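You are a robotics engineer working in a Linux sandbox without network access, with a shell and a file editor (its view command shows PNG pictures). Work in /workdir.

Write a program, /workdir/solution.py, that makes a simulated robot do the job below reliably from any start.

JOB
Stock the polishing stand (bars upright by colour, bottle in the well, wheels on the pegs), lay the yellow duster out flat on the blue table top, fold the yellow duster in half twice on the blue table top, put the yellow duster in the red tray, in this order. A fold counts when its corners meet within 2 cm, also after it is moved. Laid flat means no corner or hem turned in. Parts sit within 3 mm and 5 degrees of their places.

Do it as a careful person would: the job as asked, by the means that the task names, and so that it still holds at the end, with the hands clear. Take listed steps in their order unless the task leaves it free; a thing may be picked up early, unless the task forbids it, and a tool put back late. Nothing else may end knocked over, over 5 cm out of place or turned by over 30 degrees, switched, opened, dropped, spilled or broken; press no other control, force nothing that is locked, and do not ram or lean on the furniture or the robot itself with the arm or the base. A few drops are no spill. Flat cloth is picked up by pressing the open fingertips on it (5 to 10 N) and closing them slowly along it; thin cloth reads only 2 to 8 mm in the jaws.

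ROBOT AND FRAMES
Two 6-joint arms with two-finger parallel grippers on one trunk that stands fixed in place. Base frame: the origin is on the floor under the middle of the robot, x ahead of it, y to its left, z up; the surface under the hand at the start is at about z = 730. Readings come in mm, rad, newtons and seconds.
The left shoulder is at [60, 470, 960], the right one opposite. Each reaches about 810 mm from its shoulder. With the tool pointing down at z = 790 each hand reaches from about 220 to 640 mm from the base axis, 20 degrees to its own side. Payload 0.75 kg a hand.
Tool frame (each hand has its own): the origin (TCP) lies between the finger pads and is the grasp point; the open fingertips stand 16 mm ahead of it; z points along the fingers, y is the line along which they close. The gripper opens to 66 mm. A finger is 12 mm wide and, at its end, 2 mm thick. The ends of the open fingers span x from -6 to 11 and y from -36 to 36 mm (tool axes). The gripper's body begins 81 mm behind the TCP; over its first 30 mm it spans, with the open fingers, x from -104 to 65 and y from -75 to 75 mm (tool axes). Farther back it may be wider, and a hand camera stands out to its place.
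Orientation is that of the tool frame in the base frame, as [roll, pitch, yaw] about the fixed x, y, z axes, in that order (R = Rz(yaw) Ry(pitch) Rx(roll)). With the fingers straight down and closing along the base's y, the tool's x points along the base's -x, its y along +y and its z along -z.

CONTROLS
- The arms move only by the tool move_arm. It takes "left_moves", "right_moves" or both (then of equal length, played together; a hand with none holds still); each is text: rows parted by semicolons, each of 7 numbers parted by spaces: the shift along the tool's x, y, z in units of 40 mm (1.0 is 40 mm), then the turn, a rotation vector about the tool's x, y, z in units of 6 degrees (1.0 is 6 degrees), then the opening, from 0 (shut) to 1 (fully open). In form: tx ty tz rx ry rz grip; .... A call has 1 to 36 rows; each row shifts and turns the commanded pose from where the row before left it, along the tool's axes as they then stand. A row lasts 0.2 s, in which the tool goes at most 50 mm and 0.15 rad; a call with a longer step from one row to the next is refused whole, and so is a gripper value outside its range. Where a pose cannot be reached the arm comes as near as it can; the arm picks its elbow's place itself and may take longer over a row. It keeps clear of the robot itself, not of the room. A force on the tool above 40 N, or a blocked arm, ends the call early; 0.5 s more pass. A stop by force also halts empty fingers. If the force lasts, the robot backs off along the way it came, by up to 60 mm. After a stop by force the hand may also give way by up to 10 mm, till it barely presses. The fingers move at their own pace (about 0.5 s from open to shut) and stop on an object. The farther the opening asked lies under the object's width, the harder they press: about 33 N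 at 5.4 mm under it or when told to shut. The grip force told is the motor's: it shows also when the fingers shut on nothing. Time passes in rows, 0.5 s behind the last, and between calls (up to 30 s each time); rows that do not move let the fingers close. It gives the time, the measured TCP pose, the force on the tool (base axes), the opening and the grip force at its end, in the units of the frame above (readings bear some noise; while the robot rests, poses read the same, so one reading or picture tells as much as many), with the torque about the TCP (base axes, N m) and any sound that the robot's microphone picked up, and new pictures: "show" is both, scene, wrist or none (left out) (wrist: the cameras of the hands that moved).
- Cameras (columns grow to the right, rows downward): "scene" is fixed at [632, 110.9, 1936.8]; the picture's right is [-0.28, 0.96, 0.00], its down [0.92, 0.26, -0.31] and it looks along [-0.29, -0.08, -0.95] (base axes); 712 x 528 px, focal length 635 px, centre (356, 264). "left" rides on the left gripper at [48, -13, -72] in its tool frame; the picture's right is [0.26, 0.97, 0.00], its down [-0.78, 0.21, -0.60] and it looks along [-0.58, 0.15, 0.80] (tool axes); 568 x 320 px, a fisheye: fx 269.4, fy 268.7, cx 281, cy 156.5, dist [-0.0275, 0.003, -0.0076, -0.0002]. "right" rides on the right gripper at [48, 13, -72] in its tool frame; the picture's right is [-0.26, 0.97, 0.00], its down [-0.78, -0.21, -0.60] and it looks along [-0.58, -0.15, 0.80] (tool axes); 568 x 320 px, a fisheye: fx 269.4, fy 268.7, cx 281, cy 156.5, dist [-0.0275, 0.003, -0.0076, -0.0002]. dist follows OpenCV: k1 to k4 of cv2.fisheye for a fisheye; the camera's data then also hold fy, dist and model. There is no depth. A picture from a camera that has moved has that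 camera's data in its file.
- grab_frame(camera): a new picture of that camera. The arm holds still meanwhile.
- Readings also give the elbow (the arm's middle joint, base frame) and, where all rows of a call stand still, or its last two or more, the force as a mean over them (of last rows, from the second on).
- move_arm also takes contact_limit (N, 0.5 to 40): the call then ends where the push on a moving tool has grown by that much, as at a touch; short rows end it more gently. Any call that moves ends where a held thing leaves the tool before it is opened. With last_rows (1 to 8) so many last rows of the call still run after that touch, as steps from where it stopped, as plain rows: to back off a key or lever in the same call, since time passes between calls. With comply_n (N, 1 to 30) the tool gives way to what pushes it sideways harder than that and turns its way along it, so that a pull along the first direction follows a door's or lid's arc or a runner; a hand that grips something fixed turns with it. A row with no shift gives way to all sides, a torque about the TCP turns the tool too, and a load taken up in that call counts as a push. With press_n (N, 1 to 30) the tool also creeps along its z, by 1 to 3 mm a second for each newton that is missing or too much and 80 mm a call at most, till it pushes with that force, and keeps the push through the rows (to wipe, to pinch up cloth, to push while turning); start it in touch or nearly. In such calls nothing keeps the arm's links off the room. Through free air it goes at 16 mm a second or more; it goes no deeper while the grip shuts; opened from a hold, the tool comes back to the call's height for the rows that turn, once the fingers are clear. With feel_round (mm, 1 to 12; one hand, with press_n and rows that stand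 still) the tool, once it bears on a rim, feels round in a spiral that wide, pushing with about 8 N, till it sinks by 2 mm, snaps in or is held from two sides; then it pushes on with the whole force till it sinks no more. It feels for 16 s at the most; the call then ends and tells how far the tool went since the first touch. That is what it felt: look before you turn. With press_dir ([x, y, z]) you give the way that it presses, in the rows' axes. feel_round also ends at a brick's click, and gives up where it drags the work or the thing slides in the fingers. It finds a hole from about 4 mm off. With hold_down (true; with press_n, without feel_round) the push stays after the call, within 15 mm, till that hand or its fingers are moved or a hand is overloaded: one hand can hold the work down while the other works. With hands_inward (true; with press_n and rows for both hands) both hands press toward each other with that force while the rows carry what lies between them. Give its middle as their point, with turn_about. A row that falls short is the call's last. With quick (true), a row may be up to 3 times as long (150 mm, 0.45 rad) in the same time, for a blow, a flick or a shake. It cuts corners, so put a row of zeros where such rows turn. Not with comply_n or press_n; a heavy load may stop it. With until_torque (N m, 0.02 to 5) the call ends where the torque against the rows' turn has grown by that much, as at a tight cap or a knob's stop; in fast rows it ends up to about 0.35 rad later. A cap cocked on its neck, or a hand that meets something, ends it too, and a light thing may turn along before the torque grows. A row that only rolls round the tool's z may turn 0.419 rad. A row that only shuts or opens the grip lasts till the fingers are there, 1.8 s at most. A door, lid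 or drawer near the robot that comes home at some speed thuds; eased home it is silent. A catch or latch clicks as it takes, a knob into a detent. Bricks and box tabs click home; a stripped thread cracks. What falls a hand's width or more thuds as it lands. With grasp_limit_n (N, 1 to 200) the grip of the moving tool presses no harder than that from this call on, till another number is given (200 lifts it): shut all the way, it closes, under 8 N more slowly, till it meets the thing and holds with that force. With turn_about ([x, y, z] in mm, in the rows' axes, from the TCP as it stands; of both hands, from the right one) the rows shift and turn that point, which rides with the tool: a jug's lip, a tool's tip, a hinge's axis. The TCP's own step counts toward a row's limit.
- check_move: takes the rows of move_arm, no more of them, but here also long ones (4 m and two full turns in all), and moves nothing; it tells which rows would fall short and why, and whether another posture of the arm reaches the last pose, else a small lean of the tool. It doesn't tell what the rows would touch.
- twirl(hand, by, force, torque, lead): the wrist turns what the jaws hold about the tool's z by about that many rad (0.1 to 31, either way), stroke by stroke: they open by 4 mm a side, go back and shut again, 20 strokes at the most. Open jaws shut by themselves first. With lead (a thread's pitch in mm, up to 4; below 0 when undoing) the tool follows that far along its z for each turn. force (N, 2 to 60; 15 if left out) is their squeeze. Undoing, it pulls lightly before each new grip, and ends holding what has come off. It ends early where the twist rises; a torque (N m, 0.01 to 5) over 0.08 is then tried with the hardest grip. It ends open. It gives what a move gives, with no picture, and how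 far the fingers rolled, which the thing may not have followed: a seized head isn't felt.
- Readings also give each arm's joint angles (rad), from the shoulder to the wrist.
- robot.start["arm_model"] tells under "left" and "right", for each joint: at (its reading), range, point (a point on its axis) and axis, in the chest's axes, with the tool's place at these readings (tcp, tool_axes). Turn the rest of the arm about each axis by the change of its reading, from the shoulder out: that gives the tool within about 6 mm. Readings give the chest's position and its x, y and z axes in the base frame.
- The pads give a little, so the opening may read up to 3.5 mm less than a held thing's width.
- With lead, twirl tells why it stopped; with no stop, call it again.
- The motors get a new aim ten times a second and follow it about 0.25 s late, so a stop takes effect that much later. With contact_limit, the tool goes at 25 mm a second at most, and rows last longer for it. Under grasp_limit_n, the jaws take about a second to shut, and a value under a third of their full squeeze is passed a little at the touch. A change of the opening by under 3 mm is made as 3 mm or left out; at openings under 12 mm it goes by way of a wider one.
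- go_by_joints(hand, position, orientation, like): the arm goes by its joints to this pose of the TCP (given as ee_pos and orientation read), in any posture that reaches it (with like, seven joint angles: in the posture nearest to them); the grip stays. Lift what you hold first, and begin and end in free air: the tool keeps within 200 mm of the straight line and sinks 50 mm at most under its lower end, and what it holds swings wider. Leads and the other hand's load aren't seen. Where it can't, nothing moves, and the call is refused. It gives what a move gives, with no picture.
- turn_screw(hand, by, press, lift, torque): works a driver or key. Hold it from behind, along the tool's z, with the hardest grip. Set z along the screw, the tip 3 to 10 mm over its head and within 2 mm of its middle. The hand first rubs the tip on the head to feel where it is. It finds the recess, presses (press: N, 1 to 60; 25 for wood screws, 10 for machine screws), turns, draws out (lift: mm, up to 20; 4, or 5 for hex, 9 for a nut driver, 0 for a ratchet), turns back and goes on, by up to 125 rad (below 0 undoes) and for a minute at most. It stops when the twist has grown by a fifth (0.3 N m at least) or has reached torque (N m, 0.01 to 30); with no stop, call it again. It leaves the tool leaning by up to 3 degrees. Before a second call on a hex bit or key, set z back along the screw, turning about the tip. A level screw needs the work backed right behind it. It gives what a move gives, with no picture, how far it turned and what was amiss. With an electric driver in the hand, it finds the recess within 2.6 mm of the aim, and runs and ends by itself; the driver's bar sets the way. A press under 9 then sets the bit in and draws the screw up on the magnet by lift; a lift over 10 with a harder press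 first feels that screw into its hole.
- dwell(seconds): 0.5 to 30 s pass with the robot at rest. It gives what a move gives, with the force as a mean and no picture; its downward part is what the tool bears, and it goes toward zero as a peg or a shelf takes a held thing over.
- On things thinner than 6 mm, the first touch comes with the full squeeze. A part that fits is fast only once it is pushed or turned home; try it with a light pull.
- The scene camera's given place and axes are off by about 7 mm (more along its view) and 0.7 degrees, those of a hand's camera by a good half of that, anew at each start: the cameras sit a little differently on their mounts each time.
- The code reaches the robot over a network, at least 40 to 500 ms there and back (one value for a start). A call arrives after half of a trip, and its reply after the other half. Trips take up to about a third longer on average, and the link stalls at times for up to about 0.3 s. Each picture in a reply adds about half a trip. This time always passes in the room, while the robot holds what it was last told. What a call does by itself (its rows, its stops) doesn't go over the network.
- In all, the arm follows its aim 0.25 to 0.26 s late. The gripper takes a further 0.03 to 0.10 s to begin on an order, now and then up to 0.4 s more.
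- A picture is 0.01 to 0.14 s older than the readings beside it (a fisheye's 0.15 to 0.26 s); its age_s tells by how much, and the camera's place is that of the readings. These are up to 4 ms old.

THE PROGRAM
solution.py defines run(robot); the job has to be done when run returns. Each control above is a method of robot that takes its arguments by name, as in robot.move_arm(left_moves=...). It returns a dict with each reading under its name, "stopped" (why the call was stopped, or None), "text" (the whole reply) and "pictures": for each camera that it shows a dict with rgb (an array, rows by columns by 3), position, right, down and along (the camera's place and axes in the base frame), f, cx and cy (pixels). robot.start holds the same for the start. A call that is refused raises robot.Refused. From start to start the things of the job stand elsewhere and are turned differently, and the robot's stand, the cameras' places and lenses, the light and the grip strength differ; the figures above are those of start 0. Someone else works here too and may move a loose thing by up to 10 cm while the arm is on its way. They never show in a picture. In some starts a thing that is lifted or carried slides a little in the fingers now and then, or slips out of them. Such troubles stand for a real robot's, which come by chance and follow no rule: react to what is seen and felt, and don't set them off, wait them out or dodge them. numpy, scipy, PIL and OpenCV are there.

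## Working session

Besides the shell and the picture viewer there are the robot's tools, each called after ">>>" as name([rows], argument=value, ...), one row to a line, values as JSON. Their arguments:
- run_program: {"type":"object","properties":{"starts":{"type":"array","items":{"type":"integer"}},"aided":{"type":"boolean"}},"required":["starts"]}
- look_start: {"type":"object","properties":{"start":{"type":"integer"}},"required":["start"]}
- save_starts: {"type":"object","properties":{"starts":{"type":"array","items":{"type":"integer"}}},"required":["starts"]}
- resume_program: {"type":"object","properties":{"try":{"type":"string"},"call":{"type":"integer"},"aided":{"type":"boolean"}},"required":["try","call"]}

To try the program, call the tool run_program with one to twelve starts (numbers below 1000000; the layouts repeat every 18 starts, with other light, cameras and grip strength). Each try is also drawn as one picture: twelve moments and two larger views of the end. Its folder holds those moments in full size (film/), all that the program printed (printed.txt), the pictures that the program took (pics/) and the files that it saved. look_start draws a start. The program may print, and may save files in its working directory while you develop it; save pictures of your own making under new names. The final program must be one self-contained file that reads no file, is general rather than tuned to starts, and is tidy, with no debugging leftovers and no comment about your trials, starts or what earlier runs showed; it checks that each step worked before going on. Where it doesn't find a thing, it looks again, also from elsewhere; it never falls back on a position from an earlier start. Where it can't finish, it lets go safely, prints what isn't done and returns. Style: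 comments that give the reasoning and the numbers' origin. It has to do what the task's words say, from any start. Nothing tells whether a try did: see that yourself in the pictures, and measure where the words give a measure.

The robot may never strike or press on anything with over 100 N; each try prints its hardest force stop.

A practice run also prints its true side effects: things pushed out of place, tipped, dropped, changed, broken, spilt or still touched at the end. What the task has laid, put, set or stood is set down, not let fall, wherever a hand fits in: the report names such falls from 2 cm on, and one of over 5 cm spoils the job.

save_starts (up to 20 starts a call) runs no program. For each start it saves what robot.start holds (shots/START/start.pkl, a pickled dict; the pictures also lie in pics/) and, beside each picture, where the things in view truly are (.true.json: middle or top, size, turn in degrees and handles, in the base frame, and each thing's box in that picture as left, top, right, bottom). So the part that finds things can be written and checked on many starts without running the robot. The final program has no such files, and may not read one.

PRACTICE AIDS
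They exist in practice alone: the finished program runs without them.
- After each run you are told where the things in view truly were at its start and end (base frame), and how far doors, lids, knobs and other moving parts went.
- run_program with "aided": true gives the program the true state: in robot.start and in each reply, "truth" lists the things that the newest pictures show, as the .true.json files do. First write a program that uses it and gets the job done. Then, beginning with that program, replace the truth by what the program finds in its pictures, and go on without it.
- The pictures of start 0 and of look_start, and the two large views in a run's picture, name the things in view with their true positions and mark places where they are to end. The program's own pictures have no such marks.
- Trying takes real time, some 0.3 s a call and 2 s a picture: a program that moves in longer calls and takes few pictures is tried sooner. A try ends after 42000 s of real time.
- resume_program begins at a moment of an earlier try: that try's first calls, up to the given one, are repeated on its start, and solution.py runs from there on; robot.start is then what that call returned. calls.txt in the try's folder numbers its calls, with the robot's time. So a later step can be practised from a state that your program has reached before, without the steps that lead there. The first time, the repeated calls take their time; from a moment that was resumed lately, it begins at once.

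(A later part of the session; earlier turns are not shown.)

View /workdir/v/a.png

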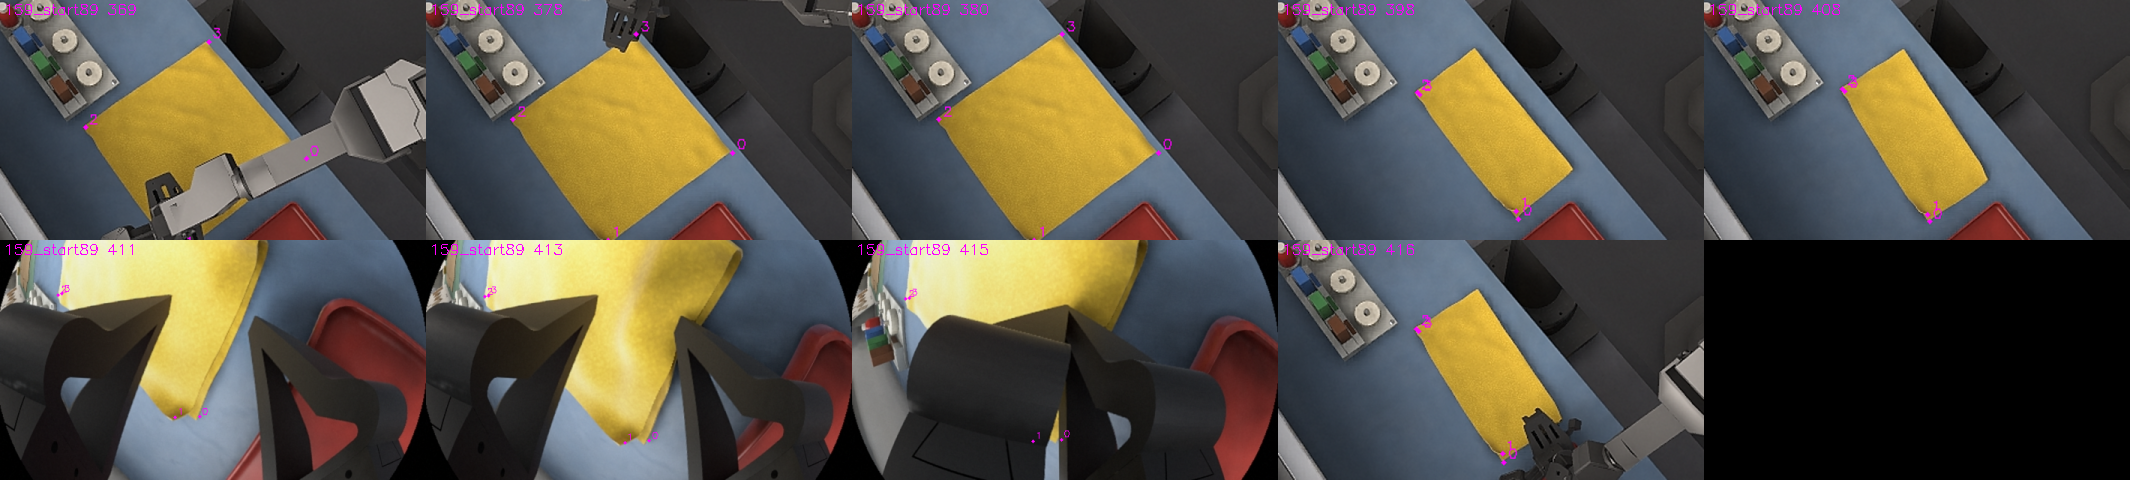

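```bash
cd /workdir; wc -l src/*.py dev/folds.py; cat src/80_fold.py
```

```text
   103 src/00_head.py
   218 src/10_arm.py
   219 src/20_vision.py
   306 src/30_world.py
   218 src/40_parts.py
    78 src/45_room.py
   365 src/50_stock.py
   232 src/55_cloth.py
   264 src/60_hands.py
   330 src/70_duster.py
   198 src/80_fold.py
    35 src/90_job.py
   190 dev/folds.py
  2756 total
# ---------------------------------------------------------------- folding, and the tray

HALF = SIDE / 2
SPINE_SPAN = 46.0                       # a pinch this wide bends the duster sharply where the first fold is to be
SPINE_X = PLATFORM_X + 140
# How far before their end, and how high, the fingertips go as they lay the doubled duster. The hems touch down on a
# shallow ramp, so that the table sweeps curled corners open. Then comes the arc that keeps a dragging chain just taut.
DOUBLE_LAY = np.array([(0.71, 0.83), (0.46, 0.61), (0.21, 0.36), (0.02, 0.17), (0, 0.15)])
SCOOP = 19.0                            # a finger that goes deeper under the packet pushes its layers along


def gliding(arm, stations, speed):
    """A path from where a hand stands through stations. Each has a point for the fingertips and, in degrees,
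    the heading, the lean, and how far the fingers trail behind as the hand goes to its left."""
    heading, pitch, back = Rotation.from_matrix(arm.pose.R @ DOWN).as_euler("ZXY", degrees=True)
    rows = paced([(*tips(arm), heading, -back, -pitch), *((*point, *angles) for point, *angles in stations)], speed)
    return [tips_at(row[:3], *row[3:] * (DEG, DEG, -DEG)) for row in rows[1:]]


def levelled(pose, point):
    """A hand that leans as at this pose, but with its jaws level and its fingertips at a point."""
    heading, _, back = Rotation.from_matrix(pose.R @ DOWN).as_euler("ZXY")
    return tips_at(point, heading, -back)


def upper_finger(pose):
    """The direction from the lower finger to the upper one."""
    return pose.R[:, 1] * np.sign(pose.R[2, 1])


K = dict(deep=22, gape=20, lift=32, low=20, drag=0.6, span=44, inset=12, insetF=20, la=34, lb=6, tension=0, comb=28, combz=12, off=0, eh=75, spy=False, t1=0, way=-1, far=400)  # dbg


class Folder(Spreader):
    lead = -X                           # the way in which the second fold is laid

    def raise_ridge(self):
        """Lift what both hands have pinched a little. Their aims have crept under the table top, so it takes two calls."""
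        goals = {arm: arm.pose.raised(TABLE_Z + K["lift"] - tips(arm)[2]) for arm in self.arms}
        for _ in range(2):
            self.bear({arm: line(arm.pose, goal, 10) for arm, goal in goals.items()})

    def lay_double(self, apart, hang, end, way, leans=None):
        """Lift the duster by the middle line that both hands hold, so that the halves hang down evenly and no
        corner is bent in the jaws. Then draw it along `way` onto the table, with the hems trailing."""
        here = (tips(self.left) + tips(self.right)) / 2
        start = end - (192 if way[0] < 0 else 165) * way
        self.carry_both([at(here, 70), at(here, hang + 27), at(start, hang + 27), at(start, hang + 11)], apart, 15, leans=leans)
        if K["spy"]: peek(self, "hung")  # dbg
        self.carry_both([at(end - step * way, height) for step, height in hang * DOUBLE_LAY], apart, 22, leans=leans)
        if K["spy"]: peek(self, "down")  # dbg
        # The rear fingers stay while the jaws open, and then stroke down what stood in them.
        widths = np.array([13.0, 32.0, 50.0])
        self.play({arm: [arm.pose.moved(np.r_[width / 2 * way, 0]) for width in widths] for arm in self.arms}, dict.fromkeys(self.arms, widths))
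        self.play({arm: through([arm.pose, *(levelled(arm.pose, at(tips(arm)[:2] + K["comb"] * way, height)) for height in (K["combz"], 70))], 10)
                   for arm in self.arms})

    def fold_first(self, cloth):
        """The first fold, along the middle line that runs from hand to hand."""
        _, ahead, _ = cloth.frame()
        corners = cloth.quad()
        right, left = (corners[np.argsort(side * corners @ left_of(ahead))[:2]].mean(0) for side in (1, -1))
        across = unit(left - right)
        centre, width = cloth.chord((left + right) / 2, across, 24)
        pair = self.best_pair(*(self.pinch_options(arm, centre + (side * (width / 2 - 13) + 2) * across, across, (0,), SPINE_SPAN)
                                for arm, side in zip(self.arms, (1, -1))))
        if not pair:
            self.slide(cloth, -angle_of(ahead), self.bed - (5, 8))
            raise Lost
        # A little tension, and the slack that the duster lay with, keep the fold straight between the hands.
        apart = self.pinch_both(*pair[1:], SPINE_SPAN, together=True) + K["t1"] + np.clip(0.7 * (SIDE - width), 0, 6)
        self.raise_ridge()
        self.lay_double(apart, HALF - 13, np.array([SPINE_X, self.bed[1]]), -X)

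    def swivel(self, cloth):
        """Turn the strip till it points away from the robot, with its fold at the left: only so do both hands reach
        its middle. A fingertip draws each end along, for twisted at its middle it would buckle."""
        middle, ahead, size = cloth.frame()
        yaw = angle_of(left_of(ahead) if size[0] < size[1] else ahead)
        goal, paths = np.array([min(412.0, self.farthest - 178), min(137.0, np.mean(self.lane) + 40)]), {}
        for arm, side, roll in ((self.right, -1, -65 * DEG), (self.left, 1, 120 * DEG)):
            spots = [at(middle + part ** 2 * (goal - middle) + side * (99 - 3 * side + 3 * part) * rot_z(yaw - part * yaw)[:2, 0], LAYER)
                     for part in [0, *eased(max(abs(yaw) / 0.1, norm(goal - middle) / 8))]]
            paths[arm] = max(([tips_at(spot, bearing(arm, spot), lean * DEG, roll=roll) for spot in spots]
                              for lean in range(14 - 7 * side, 41, 5)), key=lambda path: min(0.08, *map(arm.room, path)))
            note("swivel", min(arm.room(pose) for pose in paths[arm]), min(self.obstacles().clearance(pose(hand_points(0))) for pose in paths[arm]))
            self.touch(arm, paths[arm][0], 0, 3)
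        note("gaps", min(hands_gaps([a], [b]).min() for a, b in zip(paths[self.left], paths[self.right])), min(forearm_gap(self.left, a, b) for a, b in zip(paths[self.left], paths[self.right])))
        # The soft arms keep up the push if their aims stay as deep under the table top as they are now.
        self.play({arm: [pose.moved(arm.pose.p + arm.slack - path[0].p) for pose in path[1:]] for arm, path in paths.items()}, pressing=True)
        note("swivelled", [(tips(arm) - (0, 0, 730), arm.force) for arm in self.arms])
        self.play({arm: line(arm.pose, arm.pose.raised(30), 15) for arm in self.arms})
        self.let_go(*self.arms)

    def fold_second(self, cloth):
        """The second fold, made like the first."""
        middle, ahead, size = cloth.frame()
        across, heading = left_of(ahead), angle_of(ahead) + np.pi / 2
        centre, width = cloth.chord(middle, across, 24)
        # Where the layers differ in width, the right hand has to get the narrower one too.
        insets = (K["inset"], K["insetF"] + max(0.0, 2 * (width - HALF - 2)))
        left, right = (cloth.chord(centre + side * (width / 2 - 25) * across, ahead)[0] + side * (25 - inset) * across + K["off"] * ahead
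                       for side, inset in zip((1, -1), insets))
        leans = np.array([K["lb"], K["la"]]) * DEG
        held = self.pinch_both(tips_at(at(left, 0), heading, -leans[0]), tips_at(at(right, 0), heading, leans[1]), K["span"], together=True)
        note("apart", norm(left - right), held)
        if K["spy"]: peek(self, "held")  # dbg
        self.raise_ridge()
        if K["spy"]: peek(self, "raised")  # dbg
        for arm in self.right, self.left:
            self.hold_still({arm: K["gape"]}, 1)
            self.go(arm, arm.pose.raised(-K["deep"]), speed=12)
            self.hold_still({arm: 0}, 1)
            note("regrip", arm.width, tips(arm))
        self.check_hold(*self.arms)
        if K["spy"]: peek(self, "deep")  # dbg
        self.lead = K["way"] * X
        end = SPINE_X if self.lead[0] < 0 else K["far"]
        self.lay_double(norm(left - right) + K["tension"], HALF - 13 - K["deep"], np.array([end, middle[1]]), self.lead, leans)

    def scoop(self, cloth):
        """Take the packet by the middle of its second fold, which bulges so that a slanting finger slides under it."""
        arm, (middle, ahead, size) = self.left, cloth.frame()
        out, widths = np.r_[left_of(ahead), 0], closing(40, 7)
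        # Any lower, the fingertip would stick on the table.
        shut = tips_at(at(middle, 4.5) + (size[1] / 2 - SCOOP) * out, angle_of(ahead), -8 * DEG, -38 * DEG)
        gaping = shut.moved(20 * upper_finger(shut))
        before = gaping.moved((SCOOP + 10) * out)
        note("scoop", arm.room(before), arm.room(shut), self.obstacles().clearance(before(hand_points(40))))
        self.fly(arm, before.raised(60), opening=40)
        self.go(arm, before.raised(4), speed=15)
        self.settle({arm: before})
        self.go(arm, gaping, speed=6)
        self.play({arm: [shut.moved(max(width, 6) / 2 * upper_finger(shut)) for width in widths]}, {arm: widths})
        note("held", arm.width)
        self.check_hold(arm)

    def face_tray(self, cloth):
        """Turn the packet till its second fold faces the tray."""
        self.slide(cloth, 93 * DEG * self.lead[0] - angle_of(cloth.frame()[1]), np.array([min(self.tray.p[0], 420), self.lane[0] + 105]), 3 * LAYER)

    def even_out(self, cloth):
        """Draw the packet along the table by that fold. This pulls the slack out of its lowest layer."""
        self.scoop(cloth)
        arm, heading = self.left, angle_of(cloth.frame()[1]) / DEG
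        start = tips(arm)[:2]
        way = np.array([start[0], self.lane[1] - 70 - SCOOP]) - start
        self.bear({arm: gliding(arm, [(at(start + part * way, height), heading, -8, 42)
                                      for part, height in ((0.1, 40), (0.35, K["eh"]), (0.6, 0.75 * K["eh"]), (0.9, 25), (1, 12))], 12)})
        self.slip_off(arm)

    def slip_off(self, arm):
        """Let go of a scooped fold: the lower finger stays while the jaws open, and is then drawn out from under it."""
        upper, widths = upper_finger(arm.pose), np.array([13.0, 24.0])
        self.play({arm: [arm.pose.moved(upper * width / 2) for width in widths]}, {arm: widths})
        self.go(arm, arm.pose.moved((0, 30, 8)), arm.pose.moved((0, 44, 40)), speed=12)
        self.go(arm, hovering(arm.pose, FLIGHT), speed=20)

    def into_tray(self, cloth):
        """Draw the packet over the rim into the tray. Hung up, its layers would shift on each other."""
        self.scoop(cloth)
        arm, way, heading = self.left, self.tray.R[:2, 1], self.tray.yaw / DEG
        end = self.tray.p[:2] + (HALF / 2 - SCOOP + 10) * way
        stations = [(at(tips(arm)[:2] + 12 * way, 40), angle_of(cloth.frame()[1]) / DEG, -8, 38)]
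        stations += [(at(end - step * way, height), heading, -8, trail)
                     for step, height, trail in ((170, 70, 30), (70, 70, 28), (15, 36, 28), (0, 15, 25))]
        self.bear({arm: gliding(arm, stations, 14)})
        self.let_go(arm)

    def in_tray(self, cloth):
        return np.abs(self.tray.inv()(np.c_[cloth.outline, np.zeros(len(cloth.outline))])[:, :2]).max() < TRAY_HALF

    def fold_and_stow(self, cloth):
        """Take the flat duster through both folds and into the tray. False if it has to be spread anew."""
        # Each step with the height at which the outline then lies, and the test that it has to pass.
        steps = [(self.fold_first, 2 * LAYER, lambda cloth: cloth.folded(SIDE)),
                 (self.swivel, 2 * LAYER, lambda cloth: cloth.folded(SIDE) and cloth.frame()[2][0] > 200 and cloth.frame()[1][0] > np.cos(10 * DEG)),
                 (self.fold_second, 3 * LAYER, lambda cloth: cloth.folded(HALF)),
                 (self.face_tray, 3 * LAYER, lambda cloth: cloth.folded(HALF)),
                 (self.even_out, 3 * LAYER, lambda cloth: cloth.folded(HALF)),
                 (self.into_tray, 3 * LAYER + TRAY_FLOOR, lambda cloth: cloth.folded(HALF) and self.in_tray(cloth))]
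        as_before = lambda cloth: cloth.flat(BLUNT + 4)
        for step, height, worked in steps:
            for _ in range(4):
                try:
                    step(cloth)
                except Lost:
                    note("LOST", step.__name__, [l.split(", in ")[1] for l in traceback.format_exc().split("\n") if ", in " in l][1:])
                    pass
                self.release()
                cloth = self.duster(height)
                report(self, step.__name__, cloth, worked(cloth))  # dbg
                if worked(cloth) or not as_before(cloth):
                    break
            if not worked(cloth):
                return False
            as_before = worked
        return True
```

```bash
cd /workdir; cat src/60_hands.py; cat src/90_job.py; cat dev/main_g.py; cat build.py
```

```text
# ---------------------------------------------------------------- pinching and carrying cloth

PINCH = np.array([TIP_X, 0.0, TIP])     # where the fingertips meet, in the tool frame
SPAN = 36.0                             # the opening with which a pinch begins; from less the cloth slips out
PRESS = 6.0                             # N; with the joints' friction the fingertips then press about 9
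TILTS = np.arange(-24, 79, 3) * DEG
# Corner points of what the hand has within the box of its body: bracket, rails, camera, wrist and fingers.
HAND_SHAPE = np.vstack([box_points(-104, 0, -42, 42, -111, -81), box_points(-28, 28, -75, 75, -111, -81),
                        box_points(30, 72, -34, 34, -110, -61), box_points(-45, 45, -45, 45, -260, -140),
                        box_points(-2, 9, -20, 20, TIP, TIP)])


class Lost(Exception):
    """A hand did not get the duster, or no longer has it."""


def tips_at(point, heading, lean=0.0, pitch=0.0, roll=0.0):
    """A hand with its fingertips at a point, and the ridge in its jaws along `heading`. The fingers swing from
    straight down by `lean` along the ridge, which leaves the jaws level, and then by `pitch` to its left."""
    R = rot(pitch * rot_z(heading)[:, 0]) @ hand_turn(heading, lean) @ rot_z(-roll)
    return Pose(point - R @ PINCH, R)


def reaching(arm, point, heading, least=-np.inf, roll=0.0):
    """Such poses for each of the TILTS in the arm's plane, with no less lean than `least`."""
    off = bearing(arm, point) - heading
    leans = np.maximum(least, np.arcsin(np.sin(TILTS) * np.cos(off)))
    pitches = np.arctan(np.tan(TILTS) * np.sin(off))
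    return [tips_at(point, heading, lean, pitch, roll) for lean, pitch in zip(leans, pitches)]


def least_lean(apart):
    """Hands that face each other have to lean apart by so much, or their brackets meet."""
    return min(36 * DEG, (255 - apart) * 0.22 * DEG)


def tips(arm):
    return arm.pose(PINCH)


def holding(arm):
    return 0.8 < arm.width < 16         # empty jaws read 0, a pinch of the duster 2 and more


def closing(span, step):
    """Openings, one for each row, that shut the jaws slowly. They take no small steps under 12 mm."""
    return np.r_[np.linspace(span, 13, int(span / step) - 1)[1:], 0, 0]


def angle_of(way):
    return np.arctan2(way[1], way[0])


def left_of(way):
    return np.array([-way[1], way[0]])


def bearing(arm, point):
    """The heading from the shoulder to a point: leaning this way lengthens the reach most."""
    return angle_of(point[:2] - arm.shoulder[:2])


def skid(arm, point):
    """How far a hand slides outward as it presses there and its soft joints give: 5 mm at a reach of 650."""
    out = (point - arm.shoulder) * (1, 1, 0) / 650
    return 5.5 * out * norm(out)


def heading_of(pose):
    """The heading that a hand has when it is set upright by the shortest turn."""
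    axis = np.cross(pose.R[:, 2], -UP)
    return angle_of(-rot(unit(axis) * np.arctan2(norm(axis), -pose.R[2, 2])) @ pose.R[:, 0])


def hands_gaps(lefts, rights):
    """The gap between the hands for each pair of these poses: the widest slab that fits between them."""
    yaw = angle_of(lefts[0](PINCH) - rights[0](PINCH))
    normals = np.array([(rot_z(yaw + turn * DEG) @ rot_y(tilt * DEG))[:, 0]
                        for turn in (-30, 0, 30) for tilt in range(-45, 46, 15)]).T
    left, right = (np.array([pose(HAND_SHAPE) for pose in poses]) @ normals for poses in (lefts, rights))
    return (left.min(1)[:, None] - right.max(1)).max(2)


def forearm_gap(arm, pose, other):
    """How near the other hand, at its pose, is to the axis of this arm's forearm."""
    return norm(np.linspace(*arm.joints_at(arm.solve(pose)), 12)[:, None] - other(HAND_BODY)).min()


def paced(stations, speed):
    """One row of numbers for each row of a move through these stations."""
    lengths = np.r_[0, np.cumsum(norm(np.diff(stations, axis=0)) + 1e-3)]
    marks = lengths[-1] * np.r_[0, eased(lengths[-1] / speed)]
    return np.array([np.interp(marks, lengths, column) for column in np.transpose(stations)]).T


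def flinging(end, way, start, run, length):
    """The points, one for each row, at which the fingertips fling out what hangs `length` below them, and lay it down.

    Let straight down, its lower end would as likely turn under as not. So the hands go along `way` for half of its
    swing, from `start` to `run` beyond the `end`, and drop as it whips out ahead of them. Then they draw it back, slowly
    lest it slide on. The numbers are those that opened the worst curled ends in a model of a hanging chain.
    """
    low = 0.54 * length
    swing = [(start, length + 40), (0.47 * start + 0.53 * run, length + 22), (run, length + 40), (run - 32, min(length, low + 122))]
    drag = paced([(run - 46, low), (0.56 * (run - 46), 0.8 * low), (0.24 * (run - 46), 0.45 * low), (8, 24), (0, 9)], 28)
    return [at(end + step * way, height) for step, height in [*swing, *drag]]


class Pincher(Stocker):
    rolls = None                        # by how much each hand, as it pinched, was turned from facing the other

    def carried(self, arm, options, quick_rows):
        """A path through one of each row's poses: it tilts the hand as little and as smoothly as the reach and
        the things around allow. The first row of `options` is where the hand stands."""
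        offs = np.array([rotvec(arm.pose.R @ pose.R.T) for pose in options[0]])
        first = np.argmin(norm(offs))
        columns, body = self.obstacles(), hand_points(8)
        change, calm_rows = np.abs(TILTS - TILTS[:, None]), len(options) - 1 - quick_rows
        totals, rows, choices, joints = 9 * change[first], [], [], []
        for k, poses in enumerate(options[1:], 1):
            askew = rot(offs[first] * max(0.0, 1 - k / max(12, 0.6 * calm_rows)))     # what the hand is turned otherwise goes out on the way
            rows.append([Pose(pose(PINCH) - askew @ pose.R @ PINCH, askew @ pose.R) for pose in poses])
            joints.append(np.array([arm.solve(pose) for pose in rows[-1]]))
            rooms = np.minimum(joints[-1] - arm.low, arm.high - joints[-1]).min(1)
            gaps = np.array([min(columns.clearance(pose(body)), pose(HAND_BODY)[:, 2].min() - TABLE_Z) for pose in rows[-1]])
            steps = change + 99 * (change > (7 if k <= calm_rows else 19) * DEG)
            if k > calm_rows:           # a joint turns 0.4 rad in a row; for more, the row lasts longer
                steps = steps + 20 * (np.abs(joints[-1][:, None] - joints[-2]).max(2) - 0.36).clip(0)
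            choices.append((totals + steps).argmin(1))
            totals = (totals + steps).min(1) + 0.3 * np.abs(TILTS) + 100 * (0.05 - rooms).clip(0) + 0.3 * (15 - gaps).clip(0)
        path, k = [], totals.argmin()
        for poses, choice in zip(rows[::-1], choices[::-1]):
            path.insert(0, poses[k])
            k = choice[k]
        gap, room = min(columns.clearance(pose(body)) for pose in path), min(arm.room(pose) for pose in path)  # dbg
        if gap < 8 or room < 0: note("CARRY TIGHT", arm.name, gap, room)  # dbg
        return path

    def carry(self, arm, points, heading=None, speed=22.0, fling=()):
        """Take the fingertips through the points, and then through those of a `fling`, one in each row.
        By the last of the former the hand is turned to `heading`, or else in line with the arm."""
        points = paced([tips(arm), *points], speed)
        near, far = bearing(arm, points[0]), bearing(arm, points[-1])
        headings = np.linspace(near + wrap(heading_of(arm.pose) - near),
                               far + (0.0 if heading is None else wrap(heading - far)), len(points))
        rows = [*zip(points, headings), *((point, headings[-1]) for point in fling)]
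        self.bear({arm: self.carried(arm, [reaching(arm, *row) for row in rows], len(fling))}, len(fling))

    def carry_both(self, middles, apart, speed=22.0, toe=0.0, fling=(), leans=None):
        """The same for the middle between both hands' fingertips. By the second point the hands are so far apart
        and side by side. With `toe` they turn the ends of what they hold away from the robot. They lean apart
        as far as they have to, or by `leans`."""
        left, right = tips(self.left), tips(self.right)
        undone = np.maximum(0.0, 1 - np.arange(len(middles) + 1) / 2)
        yaws, spans = undone * wrap(angle_of(left - right) - np.pi / 2), apart + undone * (norm(left - right) - apart)
        stations = [*paced(np.c_[[(left + right) / 2, *middles], 200 * yaws, spans], speed),     # a turn counts 200 mm a rad
                    *((*point, 0.0, apart) for point in fling)]
        paths = {arm: self.carried(arm, [
            reaching(arm, (x, y, z) + side * span / 2 * rot_z(turn / 200)[:, 1], turn / 200 - side * np.pi / 2,
                     least_lean(span) if leans is None else leans[int(side < 0)], self.rolls[arm.name] - side * toe)
            for x, y, z, turn, span in stations], len(fling))
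            for arm, side in zip(self.arms, (1, -1))}
        gap = min(hands_gaps([a], [b]).min() for a, b in zip(*paths.values()))  # dbg
        if gap < 10: note("HANDS TIGHT", gap)  # dbg
        self.bear(paths, len(fling))

    def bear(self, paths, quick_rows=0):
        """Play paths, their last rows in a quick call, and make sure that the hands still hold."""
        count = len(next(iter(paths.values()))) - quick_rows
        for part, options in [(slice(count), {})] + [(slice(count, None), {"quick": True})] * (quick_rows > 0):
            if self.play({arm: path[part] for arm, path in paths.items()}, **options):
                raise Lost
            self.check_hold(*paths)

    def check_hold(self, *arms):
        if not all(holding(arm) for arm in arms):
            raise Lost

    def pinch_options(self, arm, spot, along, turns, span):
        """(cost, pose) for the ways to pinch at a spot, with the ridge turned from the direction `along` by
        one of `turns`. Upright and unturned is best."""
        columns, points, ahead = self.obstacles(), hand_points(span), bearing(arm, spot)
        options = []
        for turn, flip in itertools.product(np.multiply(turns, DEG), (0, np.pi)):
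            heading = angle_of(along) + turn + flip
            off = abs(wrap(heading - ahead))
            for lean in np.arange(-36, 37, 6) * DEG if off < 150 * DEG else ():
                pose = tips_at(at(spot, 0), heading, lean)
                if min(arm.room(pose), arm.room(hovering(pose, 75))) > 0.02:
                    gap = min(columns.clearance(pose(points)), columns.clearance(hovering(pose, 75)(points)))
                    if gap > 4:
                        options.append((1.5 * abs(lean) + lean ** 2 + abs(turn) + 0.25 * off - min(gap, 20) / 20, pose))
        return options

    def pinch_pose(self, arm, spot, along, turns=(0,), span=SPAN):
        """The best of those poses, or None."""
        options = self.pinch_options(arm, spot, along, turns, span)
        return min(options, key=lambda option: option[0], default=(0, None))[1]

    def best_pair(self, lefts, rights):
        """Of both hands' options, the cheapest pair (cost, left pose, right pose) that leaves room between the
        hands, and with which the wrists can turn till the hands are side by side; or None."""
        if not lefts or not rights:
            return None
        turn = wrap(np.pi / 2 - angle_of(lefts[0][1](PINCH) - rights[0][1](PINCH)))
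        costs = [np.array([cost + 99 * (abs(wrap(heading_of(pose) - bearing(arm, pose.p)) + turn) > 145 * DEG)
                           for cost, pose in options]) for arm, options in zip(self.arms, (lefts, rights))]
        lefts, rights = ([pose for _, pose in options] for options in (lefts, rights))
        totals = costs[0][:, None] + costs[1] + 99 * (hands_gaps(lefts, rights) < 15) + abs(turn) / 2
        for i, k in zip(*np.unravel_index(totals.argsort(axis=None), totals.shape)):
            if totals[i, k] > 50 or abs(turn) > 112 * DEG:
                return None
            # Closer than 65 mm the robot takes the arms to meet.
            if min(forearm_gap(self.left, lefts[i], rights[k]), forearm_gap(self.right, rights[k], lefts[i])) > 70:
                return totals[i, k], lefts[i], rights[k]
        return None

    def pinch_both(self, left, right, span=SPAN, together=False):
        """Pinch at both poses, the nearer one first, since the other arm reaches over it. Returns their distance.

        Closing `together`, both hands press before either draws the duster out of shape.
        """
        facing = angle_of(left(PINCH) - right(PINCH))
        self.rolls = {"left": heading_of(left) - facing - np.pi, "right": heading_of(right) - facing}
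        for arm, pose in sorted(zip(self.arms, (left, right)), key=lambda pair: pair[1].p[0]):
            if together:
                self.touch(arm, pose.moved(-skid(arm, pose.p)), span, PRESS)
            else:
                self.pinch(arm, pose, span)
        if together:
            # Meanwhile they draw apart a little, or the ridge between them would come out crooked.
            rows = {arm: [(side * K["drag"] * rot_z(facing)[:, 0], np.zeros(3), width, arm.side) for width in closing(span, 5)]
                    for arm, side in zip(self.arms, (1, -1))}
            if self.send(rows, {"grasp_limit_n": 200}):
                self.hold_still({arm: 0 for arm in self.arms}, 2)       # the ridge shifting in the jaws can stop them
            note("pinched both", self.left.width, self.right.width)
            self.check_hold(*self.arms)
        return norm(tips(self.left) - tips(self.right))

    def touch(self, arm, pose, span, force):
        """Come down on the table at a pose, the fingers `span` apart."""
        if pose is None:
            raise Lost
        self.fly(arm, hovering(pose, 75), opening=span)
        self.go(arm, hovering(pose, 18), speed=15)
        self.play({arm: [pose.raised(9)]})
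        self.press(arm, force, 8)
        note("pressed", arm.name, tips(arm), arm.pose.p - pose.p, arm.force, "heading", heading_of(pose) / DEG, "lean", np.arccos(min(1, -pose.R[2, 2])) / DEG)

    def stroke(self, arm, path, widths, force):
        """Go through a path on the table while the fingertips keep pressing."""
        self.play({arm: path}, {arm: widths}, pressing=True, press_n=force, press_dir=list(arm.aim_R.T @ -UP), grasp_limit_n=200)

    def pinch(self, arm, pose, span=SPAN):
        """Press the open fingertips on the table at a pose and close them."""
        self.touch(arm, pose, span, PRESS)
        widths = closing(span, 6)
        self.stroke(arm, [arm.pose] * len(widths), widths, PRESS)
        note("pinched", arm.name, arm.pose.p - pose.p, arm.force, arm.width)
        self.check_hold(arm)

    def let_go(self, *arms):
        self.hold_still({arm: 24.0 for arm in arms}, 2)
        self.play({arm: line(arm.pose, hovering(arm.pose, FLIGHT), 15) for arm in arms})
# ---------------------------------------------------------------- the job

def see_to_stand(world):
    """Stock the stand. Returns what isn't done."""
    try:
        world.stock()
    except Failed as reason:
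        world.park()
        return [str(reason)]
    return []


def see_to_duster(world):
    """Spread, fold and stow the duster, anew if a fold comes out untidy. Returns what isn't done."""
    try:
        while not world.fold_and_stow(world.spread()):
            pass
    except (Failed, Lost):
        return ["the duster is not folded twice and in the tray"]
    return []


def run(robot):
    world = Folder(robot)
    try:
        world.calibrate()
        if not any(world.find_tray(world.look()) for _ in range(3)):
            raise Failed("the tray was not found")
        see_to_stand(world)
        # The duster has been swung about beside the stand, so that is checked once more in the end.
        undone = see_to_duster(world) + see_to_stand(world)
    except (Failed, robot.Refused) as reason:
        undone = ["the job: %s" % reason]
    for words in undone:
        print("Not done:", words)
import resource
PEEK = True
LIMIT = 62 * 60
_next = Spreader.next_move
def _limited(self, cloth, done):
    if time.time() - _STATE['w0'] > LIMIT: raise Failed('time')
    return _next(self, cloth, done)
Spreader.next_move = _limited
_stow = Folder.fold_and_stow
def _random(self, cloth):
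    rng = np.random.default_rng()
    K.update(span=int(rng.choice([44, 50])), off=int(rng.choice([0, 2])), low=26, tension=int(rng.choice([-3, 2])), spy=True)
    note('PARAMS', K['span'], K['off'], K['tension'])
    return _stow(self, cloth)
Folder.fold_and_stow = _random
def run(robot):
    path = resumed(robot)
    w = restore(Folder, robot, path) if path else Folder(Spy(robot))
    try:
        if not path:
            w.calibrate(); w.find_tray(w.look()); note('STOCKED', see_to_stand(w)); checkpoint(w)
        note('bed', w.bed, 'RSS', resource.getrusage(0).ru_maxrss // 1024)
        w.moves_left = 200
        while time.time() - _STATE['w0'] < LIMIT - 12 * 60:
            note('DUSTER', see_to_duster(w))
        note('STAND', see_to_stand(w), 'RSS', resource.getrusage(0).ru_maxrss // 1024)
    except Exception:
        note(traceback.format_exc())
import sys,glob,re
parts=sorted(glob.glob('/workdir/src/*.py'))
txt='\n\n'.join(open(p).read().strip('\n')+'\n' for p in parts)
open('/workdir/dev/lib.py','w').write(txt)
if len(sys.argv)>1:
    txt+='\n\n'+open('/workdir/dev/debug.py').read()+'\n\n'+open(sys.argv[1]).read()
else:
    txt='\n'.join(l for l in txt.split('\n') if not (l.endswith('# dbg') or re.match(r'\s*(note|cloth_truth|checkpoint|spy_corner)\(',l)))
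    compile(txt,'solution','exec')
open('/workdir/solution.py','w').write(txt)
```

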